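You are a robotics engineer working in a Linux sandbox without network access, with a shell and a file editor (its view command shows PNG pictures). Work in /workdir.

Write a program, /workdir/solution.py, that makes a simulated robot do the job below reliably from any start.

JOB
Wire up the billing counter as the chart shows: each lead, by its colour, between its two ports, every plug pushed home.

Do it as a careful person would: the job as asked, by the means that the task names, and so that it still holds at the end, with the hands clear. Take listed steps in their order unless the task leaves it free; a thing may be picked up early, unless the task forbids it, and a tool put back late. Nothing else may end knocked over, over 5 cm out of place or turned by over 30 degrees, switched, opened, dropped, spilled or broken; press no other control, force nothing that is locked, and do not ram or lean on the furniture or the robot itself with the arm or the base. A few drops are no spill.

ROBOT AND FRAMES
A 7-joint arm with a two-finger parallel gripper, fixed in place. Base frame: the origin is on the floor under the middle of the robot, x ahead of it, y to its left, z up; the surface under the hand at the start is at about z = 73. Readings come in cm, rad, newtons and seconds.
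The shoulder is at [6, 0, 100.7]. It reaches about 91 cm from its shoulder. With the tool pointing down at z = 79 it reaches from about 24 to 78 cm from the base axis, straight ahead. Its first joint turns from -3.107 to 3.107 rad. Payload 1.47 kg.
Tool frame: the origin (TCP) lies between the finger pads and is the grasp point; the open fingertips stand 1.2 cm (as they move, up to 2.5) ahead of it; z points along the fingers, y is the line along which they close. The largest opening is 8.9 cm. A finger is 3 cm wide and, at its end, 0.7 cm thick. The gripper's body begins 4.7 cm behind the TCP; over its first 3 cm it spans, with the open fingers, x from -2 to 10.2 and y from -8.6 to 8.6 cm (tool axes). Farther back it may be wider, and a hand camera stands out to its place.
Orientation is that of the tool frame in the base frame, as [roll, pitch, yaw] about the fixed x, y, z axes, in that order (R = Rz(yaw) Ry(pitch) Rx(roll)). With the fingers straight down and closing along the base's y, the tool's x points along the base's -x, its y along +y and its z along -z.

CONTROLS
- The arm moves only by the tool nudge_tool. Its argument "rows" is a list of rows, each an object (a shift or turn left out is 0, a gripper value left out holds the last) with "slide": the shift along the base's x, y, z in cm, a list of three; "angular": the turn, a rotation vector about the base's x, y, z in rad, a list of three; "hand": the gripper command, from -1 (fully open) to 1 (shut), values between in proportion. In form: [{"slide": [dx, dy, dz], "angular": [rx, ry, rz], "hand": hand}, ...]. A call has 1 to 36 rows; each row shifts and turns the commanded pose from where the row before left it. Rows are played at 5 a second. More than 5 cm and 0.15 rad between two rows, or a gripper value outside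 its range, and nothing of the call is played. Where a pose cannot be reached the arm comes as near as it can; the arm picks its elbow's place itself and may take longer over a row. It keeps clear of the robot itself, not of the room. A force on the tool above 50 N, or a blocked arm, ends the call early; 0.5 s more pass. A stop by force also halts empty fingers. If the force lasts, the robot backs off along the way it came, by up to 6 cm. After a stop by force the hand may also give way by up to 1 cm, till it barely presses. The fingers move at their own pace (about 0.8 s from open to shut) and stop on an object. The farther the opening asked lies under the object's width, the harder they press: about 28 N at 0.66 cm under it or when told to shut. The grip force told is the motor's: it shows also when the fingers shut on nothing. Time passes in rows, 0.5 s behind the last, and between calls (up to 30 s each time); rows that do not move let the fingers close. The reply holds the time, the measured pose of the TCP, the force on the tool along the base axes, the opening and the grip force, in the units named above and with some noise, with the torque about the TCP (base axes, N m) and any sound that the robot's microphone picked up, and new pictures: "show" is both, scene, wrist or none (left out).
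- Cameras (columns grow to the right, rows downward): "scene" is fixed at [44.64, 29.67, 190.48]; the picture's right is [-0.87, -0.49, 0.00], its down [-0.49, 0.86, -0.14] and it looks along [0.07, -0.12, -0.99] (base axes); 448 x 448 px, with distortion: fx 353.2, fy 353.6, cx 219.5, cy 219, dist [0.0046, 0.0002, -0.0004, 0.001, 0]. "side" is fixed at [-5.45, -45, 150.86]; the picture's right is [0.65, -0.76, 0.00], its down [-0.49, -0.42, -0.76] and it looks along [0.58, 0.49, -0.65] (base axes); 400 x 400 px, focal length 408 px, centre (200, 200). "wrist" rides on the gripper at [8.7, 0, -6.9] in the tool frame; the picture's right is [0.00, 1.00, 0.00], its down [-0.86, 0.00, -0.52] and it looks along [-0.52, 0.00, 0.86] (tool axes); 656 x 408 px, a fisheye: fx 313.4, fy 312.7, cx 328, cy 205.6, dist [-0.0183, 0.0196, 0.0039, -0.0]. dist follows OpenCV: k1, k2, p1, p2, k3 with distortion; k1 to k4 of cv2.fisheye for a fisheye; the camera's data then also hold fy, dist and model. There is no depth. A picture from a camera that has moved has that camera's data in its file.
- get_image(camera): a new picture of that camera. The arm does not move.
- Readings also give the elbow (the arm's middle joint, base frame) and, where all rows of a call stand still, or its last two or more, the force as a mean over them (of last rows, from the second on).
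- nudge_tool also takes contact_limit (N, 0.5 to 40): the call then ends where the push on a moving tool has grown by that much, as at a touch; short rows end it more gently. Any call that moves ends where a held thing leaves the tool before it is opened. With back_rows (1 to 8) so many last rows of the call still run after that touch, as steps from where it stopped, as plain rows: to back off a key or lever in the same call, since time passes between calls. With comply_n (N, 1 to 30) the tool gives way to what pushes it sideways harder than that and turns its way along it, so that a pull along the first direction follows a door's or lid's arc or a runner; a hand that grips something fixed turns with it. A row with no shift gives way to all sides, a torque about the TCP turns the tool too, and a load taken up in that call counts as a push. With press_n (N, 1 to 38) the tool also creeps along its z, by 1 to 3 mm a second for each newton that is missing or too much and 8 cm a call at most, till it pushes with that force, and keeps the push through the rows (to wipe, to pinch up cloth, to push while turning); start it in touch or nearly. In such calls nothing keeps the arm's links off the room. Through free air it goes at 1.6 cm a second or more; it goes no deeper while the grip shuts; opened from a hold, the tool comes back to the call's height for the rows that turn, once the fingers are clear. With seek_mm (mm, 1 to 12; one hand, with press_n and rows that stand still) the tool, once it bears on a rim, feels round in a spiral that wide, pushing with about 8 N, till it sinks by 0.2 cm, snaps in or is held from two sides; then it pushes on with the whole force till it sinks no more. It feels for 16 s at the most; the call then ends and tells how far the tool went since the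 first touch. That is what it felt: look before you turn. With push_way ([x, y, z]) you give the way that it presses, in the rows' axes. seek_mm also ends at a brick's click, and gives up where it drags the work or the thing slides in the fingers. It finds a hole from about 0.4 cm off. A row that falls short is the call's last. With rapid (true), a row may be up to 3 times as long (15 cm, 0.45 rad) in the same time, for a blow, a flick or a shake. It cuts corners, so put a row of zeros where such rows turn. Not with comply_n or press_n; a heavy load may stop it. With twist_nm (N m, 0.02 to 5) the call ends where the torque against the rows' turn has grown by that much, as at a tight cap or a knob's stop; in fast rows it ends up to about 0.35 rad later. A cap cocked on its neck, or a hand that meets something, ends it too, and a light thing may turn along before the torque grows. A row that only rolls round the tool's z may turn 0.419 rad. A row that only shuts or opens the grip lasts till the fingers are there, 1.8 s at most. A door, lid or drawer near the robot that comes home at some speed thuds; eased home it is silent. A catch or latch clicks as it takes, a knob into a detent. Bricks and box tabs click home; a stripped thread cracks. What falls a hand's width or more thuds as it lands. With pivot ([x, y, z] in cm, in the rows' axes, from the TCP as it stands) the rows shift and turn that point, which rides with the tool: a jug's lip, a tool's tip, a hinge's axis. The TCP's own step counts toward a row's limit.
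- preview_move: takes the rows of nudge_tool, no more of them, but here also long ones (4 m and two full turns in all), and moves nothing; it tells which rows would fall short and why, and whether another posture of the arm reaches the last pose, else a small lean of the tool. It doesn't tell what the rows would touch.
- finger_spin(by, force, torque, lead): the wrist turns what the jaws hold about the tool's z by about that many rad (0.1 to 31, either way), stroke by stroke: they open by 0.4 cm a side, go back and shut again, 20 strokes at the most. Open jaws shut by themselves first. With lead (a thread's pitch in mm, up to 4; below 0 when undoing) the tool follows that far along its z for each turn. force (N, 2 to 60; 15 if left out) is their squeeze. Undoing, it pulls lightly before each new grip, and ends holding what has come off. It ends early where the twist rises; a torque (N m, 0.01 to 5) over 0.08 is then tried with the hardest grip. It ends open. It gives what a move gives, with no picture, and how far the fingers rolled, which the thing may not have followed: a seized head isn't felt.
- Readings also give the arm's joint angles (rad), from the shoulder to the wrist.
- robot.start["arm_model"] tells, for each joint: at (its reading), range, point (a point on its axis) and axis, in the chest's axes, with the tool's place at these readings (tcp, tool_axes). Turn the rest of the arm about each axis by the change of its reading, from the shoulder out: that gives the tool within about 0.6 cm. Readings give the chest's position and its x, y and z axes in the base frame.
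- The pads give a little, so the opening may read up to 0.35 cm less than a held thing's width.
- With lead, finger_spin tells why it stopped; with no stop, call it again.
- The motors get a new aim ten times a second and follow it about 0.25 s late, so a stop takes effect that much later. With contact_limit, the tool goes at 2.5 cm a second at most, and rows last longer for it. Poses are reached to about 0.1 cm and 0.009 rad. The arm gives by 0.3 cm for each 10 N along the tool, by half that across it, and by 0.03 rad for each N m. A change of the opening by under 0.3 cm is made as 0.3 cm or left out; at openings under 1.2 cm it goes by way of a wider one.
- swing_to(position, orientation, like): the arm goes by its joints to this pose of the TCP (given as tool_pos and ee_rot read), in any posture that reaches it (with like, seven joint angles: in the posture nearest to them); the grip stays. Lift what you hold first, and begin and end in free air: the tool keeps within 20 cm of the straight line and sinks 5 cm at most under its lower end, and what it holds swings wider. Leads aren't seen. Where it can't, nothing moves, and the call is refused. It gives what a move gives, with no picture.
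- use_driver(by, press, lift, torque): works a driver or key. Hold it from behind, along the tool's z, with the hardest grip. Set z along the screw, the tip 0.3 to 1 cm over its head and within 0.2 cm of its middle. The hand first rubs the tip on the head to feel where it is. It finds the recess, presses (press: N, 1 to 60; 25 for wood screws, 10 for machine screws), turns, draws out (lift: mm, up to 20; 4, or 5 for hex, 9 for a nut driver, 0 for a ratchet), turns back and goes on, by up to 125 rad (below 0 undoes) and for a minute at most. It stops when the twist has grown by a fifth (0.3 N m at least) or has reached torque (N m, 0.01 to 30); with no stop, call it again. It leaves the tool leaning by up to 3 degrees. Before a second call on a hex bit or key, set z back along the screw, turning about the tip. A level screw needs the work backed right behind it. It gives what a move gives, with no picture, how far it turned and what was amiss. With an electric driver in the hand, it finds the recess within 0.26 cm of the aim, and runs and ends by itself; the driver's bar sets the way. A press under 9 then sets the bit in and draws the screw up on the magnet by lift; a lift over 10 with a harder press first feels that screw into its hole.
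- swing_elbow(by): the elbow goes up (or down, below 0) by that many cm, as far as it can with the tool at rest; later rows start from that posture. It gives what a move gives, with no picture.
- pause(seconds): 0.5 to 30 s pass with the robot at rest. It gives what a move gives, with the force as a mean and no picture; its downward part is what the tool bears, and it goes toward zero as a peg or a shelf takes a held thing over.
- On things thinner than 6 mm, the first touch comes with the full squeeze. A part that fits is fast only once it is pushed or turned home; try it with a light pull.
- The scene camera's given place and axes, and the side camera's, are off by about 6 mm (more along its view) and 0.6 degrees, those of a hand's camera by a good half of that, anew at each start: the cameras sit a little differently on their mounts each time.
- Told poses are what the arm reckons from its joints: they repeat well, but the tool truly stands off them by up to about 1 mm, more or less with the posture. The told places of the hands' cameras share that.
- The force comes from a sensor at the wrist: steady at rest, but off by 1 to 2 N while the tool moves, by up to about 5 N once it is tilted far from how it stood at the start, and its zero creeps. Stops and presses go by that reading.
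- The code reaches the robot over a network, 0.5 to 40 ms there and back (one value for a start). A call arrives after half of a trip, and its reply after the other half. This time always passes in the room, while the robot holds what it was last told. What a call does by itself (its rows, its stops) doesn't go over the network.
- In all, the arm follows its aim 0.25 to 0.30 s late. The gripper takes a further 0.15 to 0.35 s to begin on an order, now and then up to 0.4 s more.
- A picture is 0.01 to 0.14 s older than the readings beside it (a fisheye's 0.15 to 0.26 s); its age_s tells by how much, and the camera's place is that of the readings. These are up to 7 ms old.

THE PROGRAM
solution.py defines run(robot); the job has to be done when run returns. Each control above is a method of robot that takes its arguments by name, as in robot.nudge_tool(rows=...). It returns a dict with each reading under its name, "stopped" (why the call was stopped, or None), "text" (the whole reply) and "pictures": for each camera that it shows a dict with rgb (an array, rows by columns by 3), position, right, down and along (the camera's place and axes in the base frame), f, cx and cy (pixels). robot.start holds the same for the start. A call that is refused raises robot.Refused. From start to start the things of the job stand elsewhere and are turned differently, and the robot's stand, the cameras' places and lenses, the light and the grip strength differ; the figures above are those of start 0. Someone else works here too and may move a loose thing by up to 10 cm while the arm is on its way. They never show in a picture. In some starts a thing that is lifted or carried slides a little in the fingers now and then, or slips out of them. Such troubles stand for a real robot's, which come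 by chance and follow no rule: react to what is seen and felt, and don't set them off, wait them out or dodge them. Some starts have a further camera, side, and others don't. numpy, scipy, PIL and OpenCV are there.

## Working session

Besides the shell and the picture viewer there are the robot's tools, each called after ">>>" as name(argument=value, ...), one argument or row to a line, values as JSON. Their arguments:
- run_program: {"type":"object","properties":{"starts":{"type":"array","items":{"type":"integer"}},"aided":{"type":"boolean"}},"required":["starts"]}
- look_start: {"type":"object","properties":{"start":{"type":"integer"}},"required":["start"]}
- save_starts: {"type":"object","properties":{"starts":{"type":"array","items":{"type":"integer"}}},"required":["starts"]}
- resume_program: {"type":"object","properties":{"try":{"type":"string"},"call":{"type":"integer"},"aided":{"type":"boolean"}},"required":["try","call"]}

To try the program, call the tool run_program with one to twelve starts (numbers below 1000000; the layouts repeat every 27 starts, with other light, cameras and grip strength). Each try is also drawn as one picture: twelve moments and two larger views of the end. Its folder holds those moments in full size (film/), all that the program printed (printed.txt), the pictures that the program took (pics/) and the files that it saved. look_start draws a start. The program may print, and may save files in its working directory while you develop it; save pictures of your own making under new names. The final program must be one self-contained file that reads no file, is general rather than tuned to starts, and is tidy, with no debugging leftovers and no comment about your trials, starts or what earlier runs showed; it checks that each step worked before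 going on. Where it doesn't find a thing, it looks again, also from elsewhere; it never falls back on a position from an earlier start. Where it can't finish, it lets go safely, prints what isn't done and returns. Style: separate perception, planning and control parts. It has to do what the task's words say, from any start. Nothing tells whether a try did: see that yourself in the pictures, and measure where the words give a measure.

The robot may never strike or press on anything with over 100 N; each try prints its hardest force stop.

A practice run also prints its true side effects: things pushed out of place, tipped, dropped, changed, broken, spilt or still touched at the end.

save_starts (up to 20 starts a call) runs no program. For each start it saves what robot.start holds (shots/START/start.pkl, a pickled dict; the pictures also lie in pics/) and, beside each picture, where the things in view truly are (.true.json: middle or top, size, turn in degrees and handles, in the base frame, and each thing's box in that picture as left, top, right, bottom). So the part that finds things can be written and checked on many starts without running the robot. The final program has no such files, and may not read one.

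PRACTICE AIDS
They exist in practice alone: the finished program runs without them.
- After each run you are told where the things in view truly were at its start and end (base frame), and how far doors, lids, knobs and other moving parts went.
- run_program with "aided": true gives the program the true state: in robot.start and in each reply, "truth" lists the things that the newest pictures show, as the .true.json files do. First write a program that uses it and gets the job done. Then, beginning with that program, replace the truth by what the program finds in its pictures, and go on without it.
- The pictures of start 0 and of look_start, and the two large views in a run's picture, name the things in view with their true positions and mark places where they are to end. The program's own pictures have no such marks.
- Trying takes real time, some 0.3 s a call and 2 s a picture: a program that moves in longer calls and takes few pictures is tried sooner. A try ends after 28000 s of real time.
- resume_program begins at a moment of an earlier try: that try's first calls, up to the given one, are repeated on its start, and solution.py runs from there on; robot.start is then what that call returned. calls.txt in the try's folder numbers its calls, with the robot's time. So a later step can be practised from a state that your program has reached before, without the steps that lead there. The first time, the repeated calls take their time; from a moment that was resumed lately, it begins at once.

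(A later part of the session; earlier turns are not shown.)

```bash
cd /workdir; cat dev/base.py; cat dev/ba0.py; cat dev/mont.py; cat dev/sheet.py; cat dev/t_row.py; ls runs; ls tmp
```

```text
import numpy as np, cv2, math
from scipy.spatial.transform import Rotation as Rot
def unit(v):
    v=np.asarray(v,float); return v/np.linalg.norm(v)
def rpy(r): return Rot.from_euler('xyz',r).as_matrix()
def to_rpy(R): return Rot.from_matrix(R).as_euler('xyz')
def tool_R(heading,tilt=0.0):
    """fingers down, leaning forward by tilt; camera behind"""
    f=np.array([math.cos(heading),math.sin(heading),0]); up=np.array([0,0,1.]); l=np.cross(up,f)
    z=f*math.sin(tilt)-up*math.cos(tilt); return np.column_stack([np.cross(l,z),l,z])
class Arm:
    def __init__(s,start):
        m=start['arm_model']; s.at=np.array(m['at']); s.rng=np.array(m['range'])
        C=np.array(start['chest axes']).T; c=np.array(start['chest position'])
        s.pt=np.array(m['point'])@C.T+c; s.ax=np.array([unit(a) for a in m['axis']])@C.T
        s.tcp=C@np.array(m['tcp'])+c; s.R=Rot.from_matrix(C@np.array(m['tool_axes']).T).as_matrix()
    def fk(s,q):
        R=np.eye(3); t=np.zeros(3); P=[];A=[]
        for i in range(7):
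            P.append(R@s.pt[i]+t); A.append(R@s.ax[i])
            Ri=cv2.Rodrigues(s.ax[i]*(q[i]-s.at[i]))[0]
            t=R@(s.pt[i]-Ri@s.pt[i])+t; R=R@Ri
        return R@s.tcp+t,R@s.R,np.array(P),np.array(A)
    def ik(s,p,R,q0,w=None,it=60):
        q=np.array(q0,float)
        for k in range(it):
            t,Rt,P,A=s.fk(q)
            e=np.r_[(p-t)/30,cv2.Rodrigues(R@Rt.T)[0].ravel()]
            if np.linalg.norm(e)<1e-4: return q
            J=np.vstack([np.cross(A,t-P).T/30,A.T])
            d=J.T@np.linalg.solve(J@J.T+1e-4*np.eye(6),e)
            q=q+d*min(1,0.4/np.abs(d).max())
        return None
class Cam:
    def __init__(s,pic):
        s.rgb=pic.get('rgb'); s.p=np.array(pic['position'],float)
        s.R=Rot.from_matrix(np.column_stack([pic['right'],pic['down'],pic['along']])).as_matrix()
        s.f=np.array([pic['f'],pic.get('fy',pic['f'])]); s.c=np.array([pic['cx'],pic['cy']])
        s.model=pic.get('model'); s.k=np.array(pic.get('dist',[0]*5),float)
    def project(s,P):
        P=np.asarray(P,float); X=(P-s.p)@s.R
        if s.model=='fisheye':
            r=np.hypot(X[...,0],X[...,1])+1e-12; t=np.arctan2(r,X[...,2]); t2=t*t; k=s.k
            d=t*(1+t2*(k[0]+t2*(k[1]+t2*(k[2]+t2*k[3]))))
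            return X[...,:2]*(d/r)[...,None]*s.f+s.c
        x=X[...,:2]/X[...,2:]; r2=(x**2).sum(-1,keepdims=True)
        return x*(1+s.k[0]*r2+s.k[1]*r2*r2)*s.f+s.c
    def ray(s,uv):
        x=(np.asarray(uv,float)-s.c)/s.f
        if s.model=='fisheye':
            d=np.linalg.norm(x,axis=-1)+1e-12; t=d.copy(); k=s.k
            for _ in range(8):
                t2=t*t; t=d/(1+t2*(k[0]+t2*(k[1]+t2*(k[2]+t2*k[3]))))
            v=np.concatenate([x*(np.sin(t)/d)[...,None],np.cos(t)[...,None]],-1)
        else:
            v=np.concatenate([x,np.ones_like(x[...,:1])],-1); v/=np.linalg.norm(v,axis=-1,keepdims=True)
        return v@s.R.T
    def on_z(s,uv,z):
        r=s.ray(uv); return s.p+r*((z-s.p[2])/r[...,2])[...,None]
    def warp(s,o,u,v,nu,nv):
        I,J=np.meshgrid(np.arange(nu),np.arange(nv))
        uv=s.project(np.array(o)+I[...,None]*np.array(u)+J[...,None]*np.array(v)).astype(np.float32)
        return cv2.remap(s.rgb,uv[...,0],uv[...,1],cv2.INTER_CUBIC)
class Mover:
    def __init__(s,robot):
        s.r=robot; s.last=robot.start; s.arm=Arm(robot.start) if 'arm_model' in robot.start else None
    @property
    def p(s): return np.array(s.last['tool_pos'])
    @property
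    def R(s): return rpy(s.last['ee_rot'])
    @property
    def q(s): return np.array(s.last['joint angles'])
    def rows(s,p,R,step=4.0,turn=0.13):
        d=np.array(p)-s.p; w=Rot.from_matrix(R@s.R.T).as_rotvec()
        n=max(1,math.ceil(np.linalg.norm(d)/step),math.ceil(np.linalg.norm(w)/turn))
        return [dict(slide=(d/n).tolist(),angular=(w/n).tolist()) for _ in range(n)]
    def go(s,p,R=None,hand=None,step=4.0,**kw):
        rows=s.rows(p,s.R if R is None else R,step)
        if hand is not None: rows[0]['hand']=hand
        for i in range(0,len(rows),36):
            s.last=s.r.nudge_tool(rows=rows[i:i+36],**kw)
        s.log('go',p); return s.last
    def nudge(s,rows,**kw):
        s.last=s.r.nudge_tool(rows=rows,**kw); s.log('nudge'); return s.last
    def swing(s,p,R,like=None):
        kw={} if like is None else dict(like=[float(x) for x in like])
        s.last=s.r.swing_to(position=[float(x) for x in p],orientation=to_rpy(R).tolist(),**kw); s.log('swing',p)
    def log(s,what,p=None):
        l=s.last; print(what,None if p is None else np.round(p,2),'t',l['time_s'],'pos',l['tool_pos'],'rot',l['ee_rot'],'F',l['force'],'gap',l['finger_gap'],l['grasp_force'],'q',l['joint angles'],l['stopped'])
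    def snap(s,cam='wrist'):
        r=s.r.get_image(camera=cam); return r['pictures'][cam]
def loadpic(f):
    import json
    d=json.load(open(f[:-4]+'.json')); d['rgb']=cv2.imread(f)[...,::-1].copy(); return d
def gam(im,g=0.7): return (255*(np.clip(im,0,255)/255.)**g).astype(np.uint8)
def save(n,im): cv2.imwrite('/workdir/tmp/'+n,np.ascontiguousarray(im[...,::-1] if im.ndim==3 else im))
def fwd(h): return np.array([math.cos(h),math.sin(h),0.])
def hand_for(gap): return float(np.clip(1-gap/4.45,-1,1))
import sys,glob; sys.path.insert(0,'/workdir/dev')
from base import *
from scipy.optimize import least_squares
np.set_printoptions(precision=3,suppress=True,linewidth=200)
fs=sorted(glob.glob('runs/005_start0/pics/*wrist.png'))[1:]
pics=[loadpic(f) for f in fs]
P=np.array([[60.8,y,z] for y,z in [(49.7,77),(39.6,77),(29.6,77),(-3.1,77),(-11.2,77),(-17.2,77),(-29.4,77),(19.9,83.4),(15.4,83.4),(11,83.4),(6.5,83.4),(2.1,83.4)]])
def cam(i,h):
    c=Cam(pics[i]); c.p=c.p+c.R@h[:3]; c.R=c.R@cv2.Rodrigues(h[3:])[0]; return c
h=np.zeros(6); s=0.04
def patch(c,p,m=0):
    n=110+2*m; im=c.warp(p+np.array([0,s*(n-1)/2,1.3+s*(n-1)/2]),[0,-s,0],[0,0,-s],n,n).astype(np.float32).mean(2)
    return cv2.GaussianBlur(im,(0,0),1.2)-cv2.GaussianBlur(im,(0,0),6)
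for it in range(4):
    obs=[]
    for j,p in enumerate(P):
        cs=[cam(i,h) for i in range(len(pics))]
        d=[np.linalg.norm(c.p-p) for c in cs]
        ref=min(range(9),key=lambda i:d[i]); t=patch(cs[ref],p); obs.append((ref,j,cs[ref].project(p)))
        for i,c in enumerate(cs):
            uv=c.project(p)
            if i==ref or d[i]>27 or not(20<uv[0]<636 and 10<uv[1]<390): continue
            M=30 if it==0 else 10
            r=cv2.matchTemplate(patch(c,p,M),t,cv2.TM_CCOEFF_NORMED); _,v,_,(x,y)=cv2.minMaxLoc(r)
            if v<0.75 or min(x,y)==0 or max(x,y)==2*M: continue
            dx=0.5*(r[y,x-1]-r[y,x+1])/(r[y,x-1]-2*v+r[y,x+1]); dy=0.5*(r[y-1,x]-r[y+1,x])/(r[y-1,x]-2*v+r[y+1,x])
            obs.append((i,j,c.project(p+np.array([0,-s*(x+dx-M),-s*(y+dy-M)]))))
    def res(x):
        Q=x[6:].reshape(-1,3); cs=[cam(i,x[:6]) for i in range(len(pics))]
        return np.r_[np.concatenate([cs[i].project(Q[j])-uv for i,j,uv in obs]),x[:3]/0.3*0.5,x[3:6]/0.006*0.5,(Q[:,0]-Q[:,0].mean())*0.5]
    r=least_squares(res,np.r_[h,P.ravel()],loss='soft_l1',f_scale=1); h=r.x[:6]; P=r.x[6:].reshape(-1,3)
    print(len(obs),np.sqrt(np.mean(r.fun[:2*len(obs)]**2)),h)
print(P)
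for k,(i,j,uv) in enumerate(obs): print((i,j,*np.round(r.fun[2*k:2*k+2],1).tolist()),end=' ')
out=[]
for j,p in enumerate(P):
    ii=[i for i,jj,_ in obs if jj==j]; s=0.02; n=240
    ims=[cam(i,h).warp(p+np.array([0,s*n/2,1+s*n/2]),[0,-s,0],[0,0,-s],n,n) for i in ii]
    im=np.mean(ims,0); im=(im-im.min())/(im.max()-im.min())*255; im=im.astype(np.uint8); im[170,::4]=255,0,0; im[::4,120]=255,0,0
    out.append(im)
save('ports.png',np.vstack([np.hstack(out[:6]),np.hstack(out[6:])]))
import pickle,cv2,numpy as np,sys
def load(s): return pickle.load(open(f'/workdir/shots/{s}/start.pkl','rb'))
def save(n,im): cv2.imwrite('/workdir/tmp/'+n,cv2.cvtColor(im,cv2.COLOR_RGB2BGR))
if __name__=='__main__':
    for k in range(3):
        ims=[load(s)['pictures']['scene']['rgb'] for s in range(9*k,9*k+9)]
        save(f'scene{k}.png',np.vstack([np.hstack(ims[i*3:i*3+3]) for i in range(3)]))
        ims=[load(s)['pictures']['wrist']['rgb'] for s in range(9*k,9*k+9)]
        save(f'wrist{k}.png',np.vstack([np.hstack(ims[i*3:i*3+3]) for i in range(3)]))
        ims=[load(s)['pictures']['side']['rgb'] for s in range(9*k,9*k+9)]
        save(f'side{k}.png',np.vstack([np.hstack(ims[i*3:i*3+3]) for i in range(3)]))
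    d=load(0)
    for c in d['pictures']: save(c+'_big.png',cv2.resize(d['pictures'][c]['rgb'],None,fx=3,fy=3,interpolation=cv2.INTER_CUBIC))
    for s in range(40):
        d=load(s); w=d['pictures']['wrist']; print(s,d['tool_pos'],d['ee_rot'],d['chest position'],d['joint angles'],w['f'],w['cx'],w['cy'],w['rgb'].shape,list(d['pictures']))
import sys,cv2,glob,numpy as np
def sheet(files,out,cols=3,scale=1.0,gamma=0.7,rot=True):
    ims=[]
    for f in files:
        im=cv2.imread(f)
        if rot and 'wrist' in f: im=im[::-1,::-1]
        im=(255*(im/255.)**gamma).astype(np.uint8)
        im=cv2.resize(im,None,fx=scale,fy=scale,interpolation=cv2.INTER_CUBIC)
        cv2.putText(im,f.split('/')[-1],(5,15),0,0.5,(0,255,255),1); ims.append(im)
    h=max(i.shape[0] for i in ims); w=max(i.shape[1] for i in ims)
    ims=[cv2.copyMakeBorder(i,0,h-i.shape[0],0,w-i.shape[1],0) for i in ims]
    while len(ims)%cols: ims.append(ims[0]*0)
    cv2.imwrite(out,np.vstack([np.hstack(ims[i:i+cols]) for i in range(0,len(ims),cols)]))
if __name__=='__main__':
    sheet(sys.argv[4:],sys.argv[1],int(sys.argv[2]),float(sys.argv[3]))
import sys,time; sys.path.insert(0,'/workdir/dev')
from sol import *; from mont import load; from base import save,gam,rpy
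out=[];rows={}
for s in range(40):
    d=load(s); hand=(np.array(d['tool_pos']),rpy(d['ee_rot']),d['finger_gap'])
    V={k:View.of(p,hand if k=='wrist' else None) for k,p in d['pictures'].items()}
    sh=np.array([6,0,100.7]); txt=''
    for ks in (['scene'],['wrist'],['scene','wrist']):
        r=find_row([V[k] for k in ks],sh)
        txt+=' | None' if r is None else f' | {math.degrees(r[0].heading):6.1f} {r[0].distance-sh@ahead(r[0].heading):6.1f} {r[1]-sh@leftward(r[0].heading):6.1f}'
    print(s,txt); row,mid=r; rows[s]=r
    g=plane_grid(row.to_base([15,mid+60,0]),-leftward(row.heading),-ahead(row.heading),(120,55),0.25)
    im=gam(V['side'].sample(V['side'].rgb,g)); im[60,::3]=255,0,0; out.append(im)
save('rows.png',np.vstack([np.hstack(out[i:i+4]) for i in range(0,28,4)]))
import pickle; pickle.dump({s:(r[0].heading,r[0].distance,r[1]) for s,r in rows.items()},open('/workdir/tmp/rows.pkl','wb'))
003_start0
004_start0
005_start0
006_start0
007_start0
008_start0
009_start0
010_start0
fing.png
front.png
plugs.png
ports.png
rows.pkl
rows.png
s.png
scene0.png
scene1.png
scene2.png
scene_big.png
side0.png
side1.png
side2.png
side_big.png
top.png
wrist0.png
wrist1.png
wrist2.png
wrist_big.png
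```

View /workdir/tmp/rows.png

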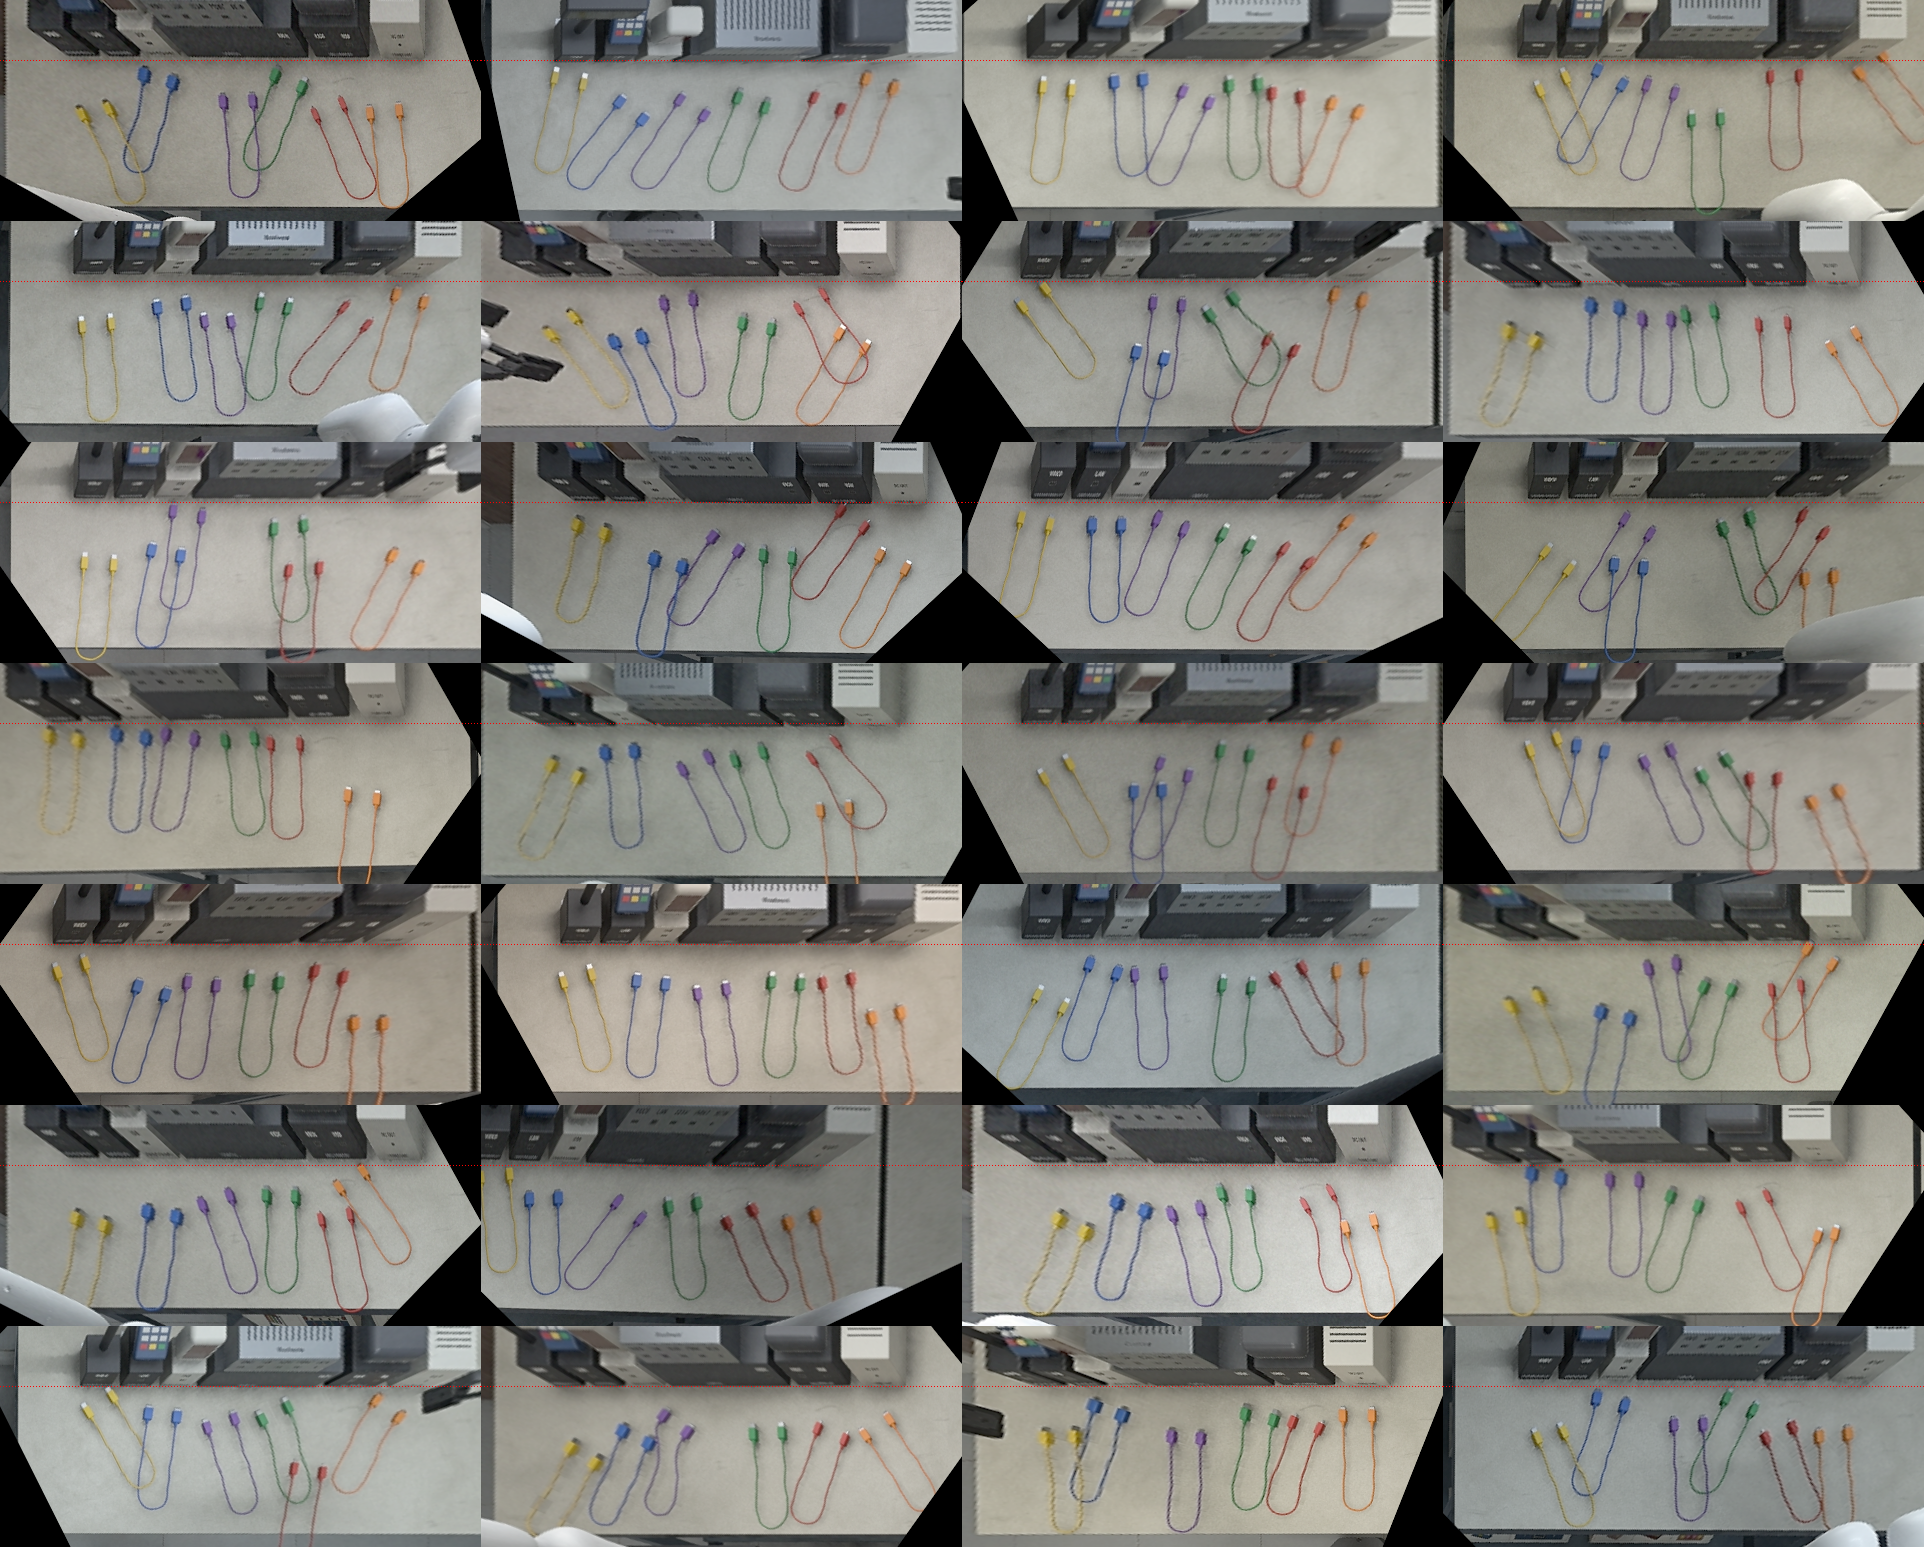

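View /workdir/tmp/ports.png

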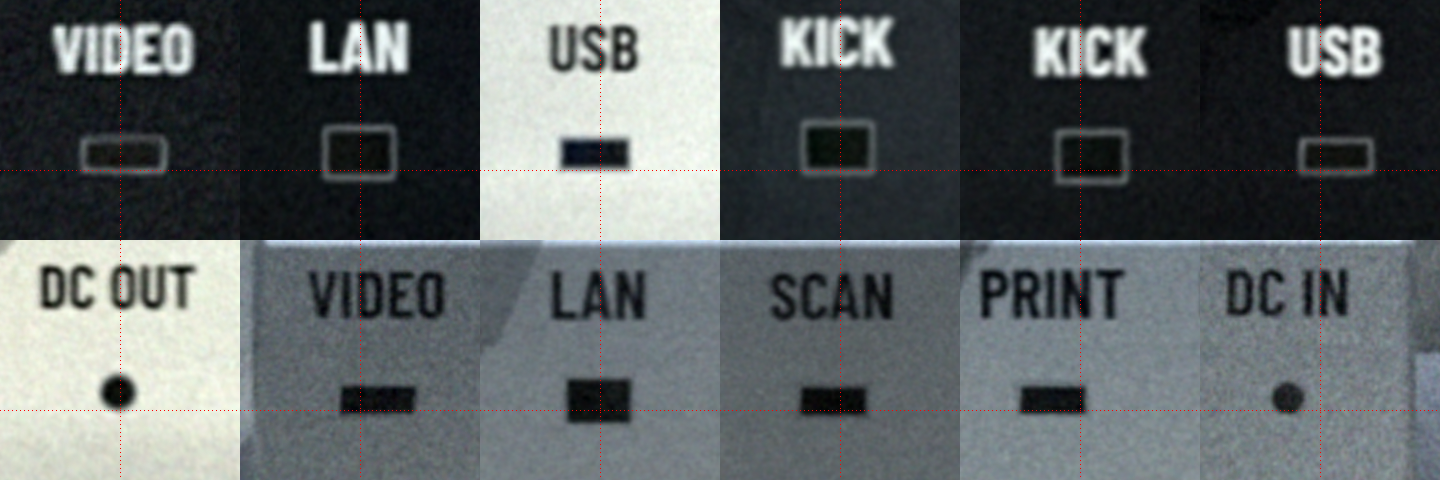

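```bash
cd /workdir; python dev/sheet.py tmp/s.png 3 0.9 runs/005_start0/pics/*wrist.png; ls runs/005_start0/pics; cat runs/005_start0/printed.txt | cut -c1-260
```

```text
000_scene.json
000_scene.png
000_side.json
000_side.png
000_wrist.json
000_wrist.png
003_wrist.json
003_wrist.png
006_wrist.json
006_wrist.png
008_wrist.json
008_wrist.png
011_wrist.json
011_wrist.png
013_wrist.json
013_wrist.png
016_wrist.json
016_wrist.png
018_wrist.json
018_wrist.png
020_wrist.json
020_wrist.png
023_wrist.json
023_wrist.png
025_wrist.json
025_wrist.png
027_wrist.json
027_wrist.png
030_wrist.json
030_wrist.png
032_wrist.json
032_wrist.png
035_wrist.json
035_wrist.png
037_wrist.json
037_wrist.png
039_wrist.json
039_wrist.png
042_wrist.json
042_wrist.png
044_wrist.json
044_wrist.png
047_wrist.json
047_wrist.png
049_wrist.json
049_wrist.png
go [54 50 95] t 3.0 pos [54.09, 49.98, 95.02] rot [3.141, 0.7, -3.138] F [-0.7, 1.4, -0.5] gap 8.88 0.1 q [0.942, 0.524, -0.016, 1.564, -0.817, 0.771, -1.693] None
go [55 50 87] t 4.1 pos [54.94, 50.08, 87.02] rot [3.14, 0.698, 3.136] F [-1.1, 1.4, -0.4] gap 8.88 0.0 q [0.977, 0.656, -0.091, 1.574, -0.878, 0.646, -1.569] None
nudge None t 5.7 pos [54.94, 50.01, 87.0] rot [3.141, 0.698, 3.136] F [-1.2, 1.4, -0.2] gap 8.88 0.0 q [0.976, 0.656, -0.091, 1.576, -0.878, 0.646, -1.571] None
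go [55 40 87] t 7.7 pos [54.96, 40.05, 86.99] rot [-3.138, 0.693, -3.14] F [-1.0, 1.1, -0.7] gap 8.88 0.0 q [0.908, 0.438, -0.162, 1.923, -1.023, 0.473, -1.501] None
nudge None t 9.2 pos [54.95, 40.05, 86.98] rot [-3.138, 0.693, -3.14] F [-1.0, 1.1, -0.6] gap 8.88 0.2 q [0.908, 0.438, -0.162, 1.923, -1.023, 0.473, -1.501] None
go [55 30 87] t 10.4 pos [54.99, 29.98, 87.04] rot [3.138, 0.701, -3.138] F [-0.8, 1.2, -0.5] gap 8.88 0.1 q [0.831, 0.269, -0.269, 2.175, -1.253, 0.311, -1.407] None
nudge None t 11.2 pos [55.01, 30.0, 86.99] rot [-3.141, 0.702, -3.138] F [-1.1, 1.2, -0.8] gap 8.88 0.2 q [0.831, 0.271, -0.267, 2.173, -1.248, 0.314, -1.41] None
go [55 18 87] t 12.5 pos [55.01, 17.98, 86.97] rot [3.14, 0.702, -3.138] F [-0.8, 1.1, -0.3] gap 8.88 0.1 q [0.689, 0.136, -0.407, 2.344, -1.599, 0.138, -1.29] None
nudge None t 13.3 pos [55.03, 18.0, 86.95] rot [-3.141, 0.702, -3.138] F [-1.1, 1.3, -0.4] gap 8.88 0.1 q [0.689, 0.136, -0.405, 2.342, -1.592, 0.14, -1.295] None
go [55 10 87] t 14.5 pos [54.98, 9.89, 87.13] rot [3.136, 0.693, 3.136] F [-1.0, 1.1, -0.5] gap 8.88 0.0 q [0.557, 0.098, -0.489, 2.367, -1.868, 0.007, -1.187] None
nudge None t 15.2 pos [54.95, 9.94, 87.07] rot [3.138, 0.691, 3.136] F [-0.9, 1.2, -0.4] gap 8.88 0.0 q [0.559, 0.098, -0.489, 2.368, -1.862, 0.009, -1.192] None
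go [55  2 87] t 16.2 pos [55.02, 2.1, 87.03] rot [-3.138, 0.7, -3.14] F [-1.2, 1.1, -1.1] gap 8.88 0.1 q [0.037, 0.117, -0.093, 2.255, -2.601, -0.082, -0.576] None
nudge None t 16.9 pos [55.04, 2.03, 87.01] rot [-3.136, 0.7, -3.14] F [-0.9, 1.3, -0.5] gap 8.88 0.2 q [0.044, 0.119, -0.103, 2.255, -2.592, -0.082, -0.586] None
go [ 55 -10  87] t 18.3 pos [54.97, -10.05, 87.08] rot [3.137, 0.695, 3.14] F [-0.8, 0.9, -0.6] gap 8.88 0.1 q [-1.145, 0.283, 0.887, 2.147, -3.081, -0.154, -0.41] None
nudge None t 19.1 pos [54.97, -10.04, 87.06] rot [3.137, 0.695, 3.14] F [-1.0, 1.3, -0.6] gap 8.88 0.0 q [-1.143, 0.281, 0.885, 2.147, -3.079, -0.152, -0.41] None
go [ 55 -19  87] t 20.2 pos [54.97, -19.0, 86.85] rot [3.14, 0.703, -3.14] F [-1.1, 1.1, -0.7] gap 8.88 0.1 q [-1.346, 0.464, 0.913, 2.002, -3.079, -0.236, -0.66] None
nudge None t 21.0 pos [54.97, -19.01, 86.88] rot [-3.141, 0.703, -3.142] F [-1.1, 1.4, -0.5] gap 8.88 0.0 q [-1.342, 0.461, 0.909, 2.002, -3.077, -0.236, -0.658] None
go [ 55 -28  87] t 22.2 pos [55.03, -27.99, 87.11] rot [3.14, 0.698, -3.14] F [-1.1, 1.1, -0.5] gap 8.88 0.1 q [-1.302, 0.597, 0.684, 1.759, -2.829, -0.403, -1.063] None
nudge None t 22.9 pos [55.01, -27.99, 87.09] rot [3.142, 0.698, -3.14] F [-1.2, 1.3, -0.6] gap 8.88 0.1 q [-1.304, 0.597, 0.686, 1.761, -2.829, -0.4, -1.063] None
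go [ 54 -28  80] t 24.5 pos [54.02, -28.03, 80.01] rot [-3.14, 0.173, -3.14] F [-0.2, 0.0, 0.0] gap 8.88 0.0 q [-0.499, 0.876, -0.159, 1.22, -2.868, -0.923, -0.745] None
nudge None t 25.3 pos [54.01, -28.0, 79.98] rot [-3.14, 0.175, -3.14] F [-0.5, 0.3, 0.0] gap 8.88 0.2 q [-0.499, 0.874, -0.157, 1.223, -2.869, -0.922, -0.745] None
go [ 54 -14  80] t 26.8 pos [54.04, -13.98, 80.0] rot [-3.14, 0.175, -3.14] F [-0.6, 0.5, 0.1] gap 8.88 0.2 q [-0.08, 0.67, -0.374, 1.62, -2.717, -0.763, -0.649] None
nudge None t 27.5 pos [54.04, -14.0, 80.02] rot [-3.14, 0.175, -3.14] F [-0.6, 0.5, -0.1] gap 8.88 0.1 q [-0.08, 0.67, -0.374, 1.62, -2.717, -0.763, -0.649] None
go [54 -3 80] t 28.7 pos [53.99, -3.06, 80.0] rot [-3.142, 0.176, 3.135] F [-0.4, 0.2, 0.0] gap 8.88 0.0 q [0.215, 0.609, -0.428, 1.733, -2.735, -0.705, -0.408] None
nudge None t 29.5 pos [54.0, -2.98, 79.88] rot [3.14, 0.176, 3.136] F [-0.7, 0.2, -0.1] gap 8.88 0.1 q [0.213, 0.611, -0.424, 1.733, -2.731, -0.703, -0.412] None
go [54 10 80] t 30.8 pos [54.04, 10.01, 80.0] rot [-3.138, 0.17, -3.14] F [-0.4, 0.2, 0.2] gap 8.88 0.1 q [0.552, 0.663, -0.496, 1.665, -2.742, -0.742, -0.105] None
nudge None t 31.6 pos [54.03, 10.02, 80.08] rot [-3.142, 0.169, -3.14] F [-0.5, 0.4, 0.0] gap 8.88 0.0 q [0.552, 0.66, -0.494, 1.667, -2.742, -0.742, -0.106] None
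go [54 30 80] t 33.2 pos [54.02, 30.03, 79.95] rot [3.14, 0.175, -3.141] F [0.0, 0.4, 0.1] gap 8.88 0.1 q [0.874, 0.984, -0.581, 1.145, -2.677, -0.986, 0.325] None
nudge None t 33.9 pos [53.94, 30.01, 79.95] rot [3.138, 0.175, -3.14] F [-0.5, 0.4, 0.0] gap 8.88 0.0 q [0.874, 0.979, -0.578, 1.152, -2.677, -0.983, 0.321] None
go [54 40 80] t 35.2 pos [53.93, 37.12, 79.99] rot [-3.141, 0.177, 3.14] F [-0.3, 0.3, 0.1] gap 8.88 0.1 q [0.808, 1.346, -0.66, 0.424, -2.592, -1.306, 0.571] None
nudge None t 36.0 pos [53.96, 37.1, 80.02] rot [-3.141, 0.177, 3.14] F [-0.5, 0.4, 0.0] gap 8.88 0.0 q [0.808, 1.346, -0.66, 0.426, -2.594, -1.306, 0.571] None
go [54 50 80] t 36.9 pos [53.9, 37.31, 80.02] rot [3.14, 0.182, 3.14] F [-0.6, 0.3, -0.1] gap 8.88 0.0 q [0.82, 1.335, -0.67, 0.452, -2.583, -1.293, 0.565] None
nudge None t 37.8 pos [53.9, 37.31, 80.02] rot [3.14, 0.182, 3.14] F [-0.4, 0.4, -0.1] gap 8.88 0.1 q [0.82, 1.335, -0.67, 0.452, -2.583, -1.293, 0.565] None
go [52 45 85] t 39.4 pos [53.57, 38.11, 80.49] rot [-3.14, 0.214, 3.072] F [-0.4, 0.4, -0.1] gap 8.88 0.0 q [0.887, 1.356, -0.911, 0.471, -2.379, -1.314, 0.611] None
nudge None t 40.3 pos [53.57, 38.1, 80.52] rot [3.141, 0.211, 3.07] F [-0.3, 0.2, -0.1] gap 8.88 0.2 q [0.881, 1.358, -0.913, 0.461, -2.375, -1.319, 0.613] None
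go [52 35 85] t 42.3 pos [51.99, 34.96, 85.02] rot [-3.138, 0.442, -2.541] F [-0.9, 0.9, -0.1] gap 8.88 0.1 q [1.042, 0.663, -0.623, 1.567, -2.508, -0.635, -0.436] None
nudge None t 43.0 pos [52.01, 34.97, 85.0] rot [-3.138, 0.442, -2.543] F [-0.7, 0.9, -0.2] gap 8.88 0.0 q [1.042, 0.665, -0.623, 1.566, -2.508, -0.637, -0.435] None
go [52  0 85] t 45.6 pos [52.0, -0.01, 84.97] rot [3.138, 0.433, 2.538] F [-0.6, 0.4, -0.2] gap 8.88 0.1 q [1.073, 0.607, -1.213, 2.016, -2.545, -0.579, 0.185] None
nudge None t 46.4 pos [52.0, -0.01, 84.97] rot [3.14, 0.434, 2.539] F [-0.3, 0.6, -0.1] gap 8.88 0.1 q [1.073, 0.609, -1.215, 2.016, -2.546, -0.578, 0.183] None
go [ 52 -10  85] t 48.9 pos [52.05, -9.95, 84.99] rot [3.135, 0.438, -2.538] F [-0.4, 0.9, -0.5] gap 8.88 0.0 q [-0.18, 0.456, -0.387, 1.918, -2.295, -0.792, -1.731] None
nudge None t 49.7 pos [52.01, -9.99, 84.96] rot [3.135, 0.438, -2.541] F [-0.9, 0.8, -0.3] gap 8.88 0.0 q [-0.18, 0.454, -0.389, 1.92, -2.295, -0.791, -1.73] None
```

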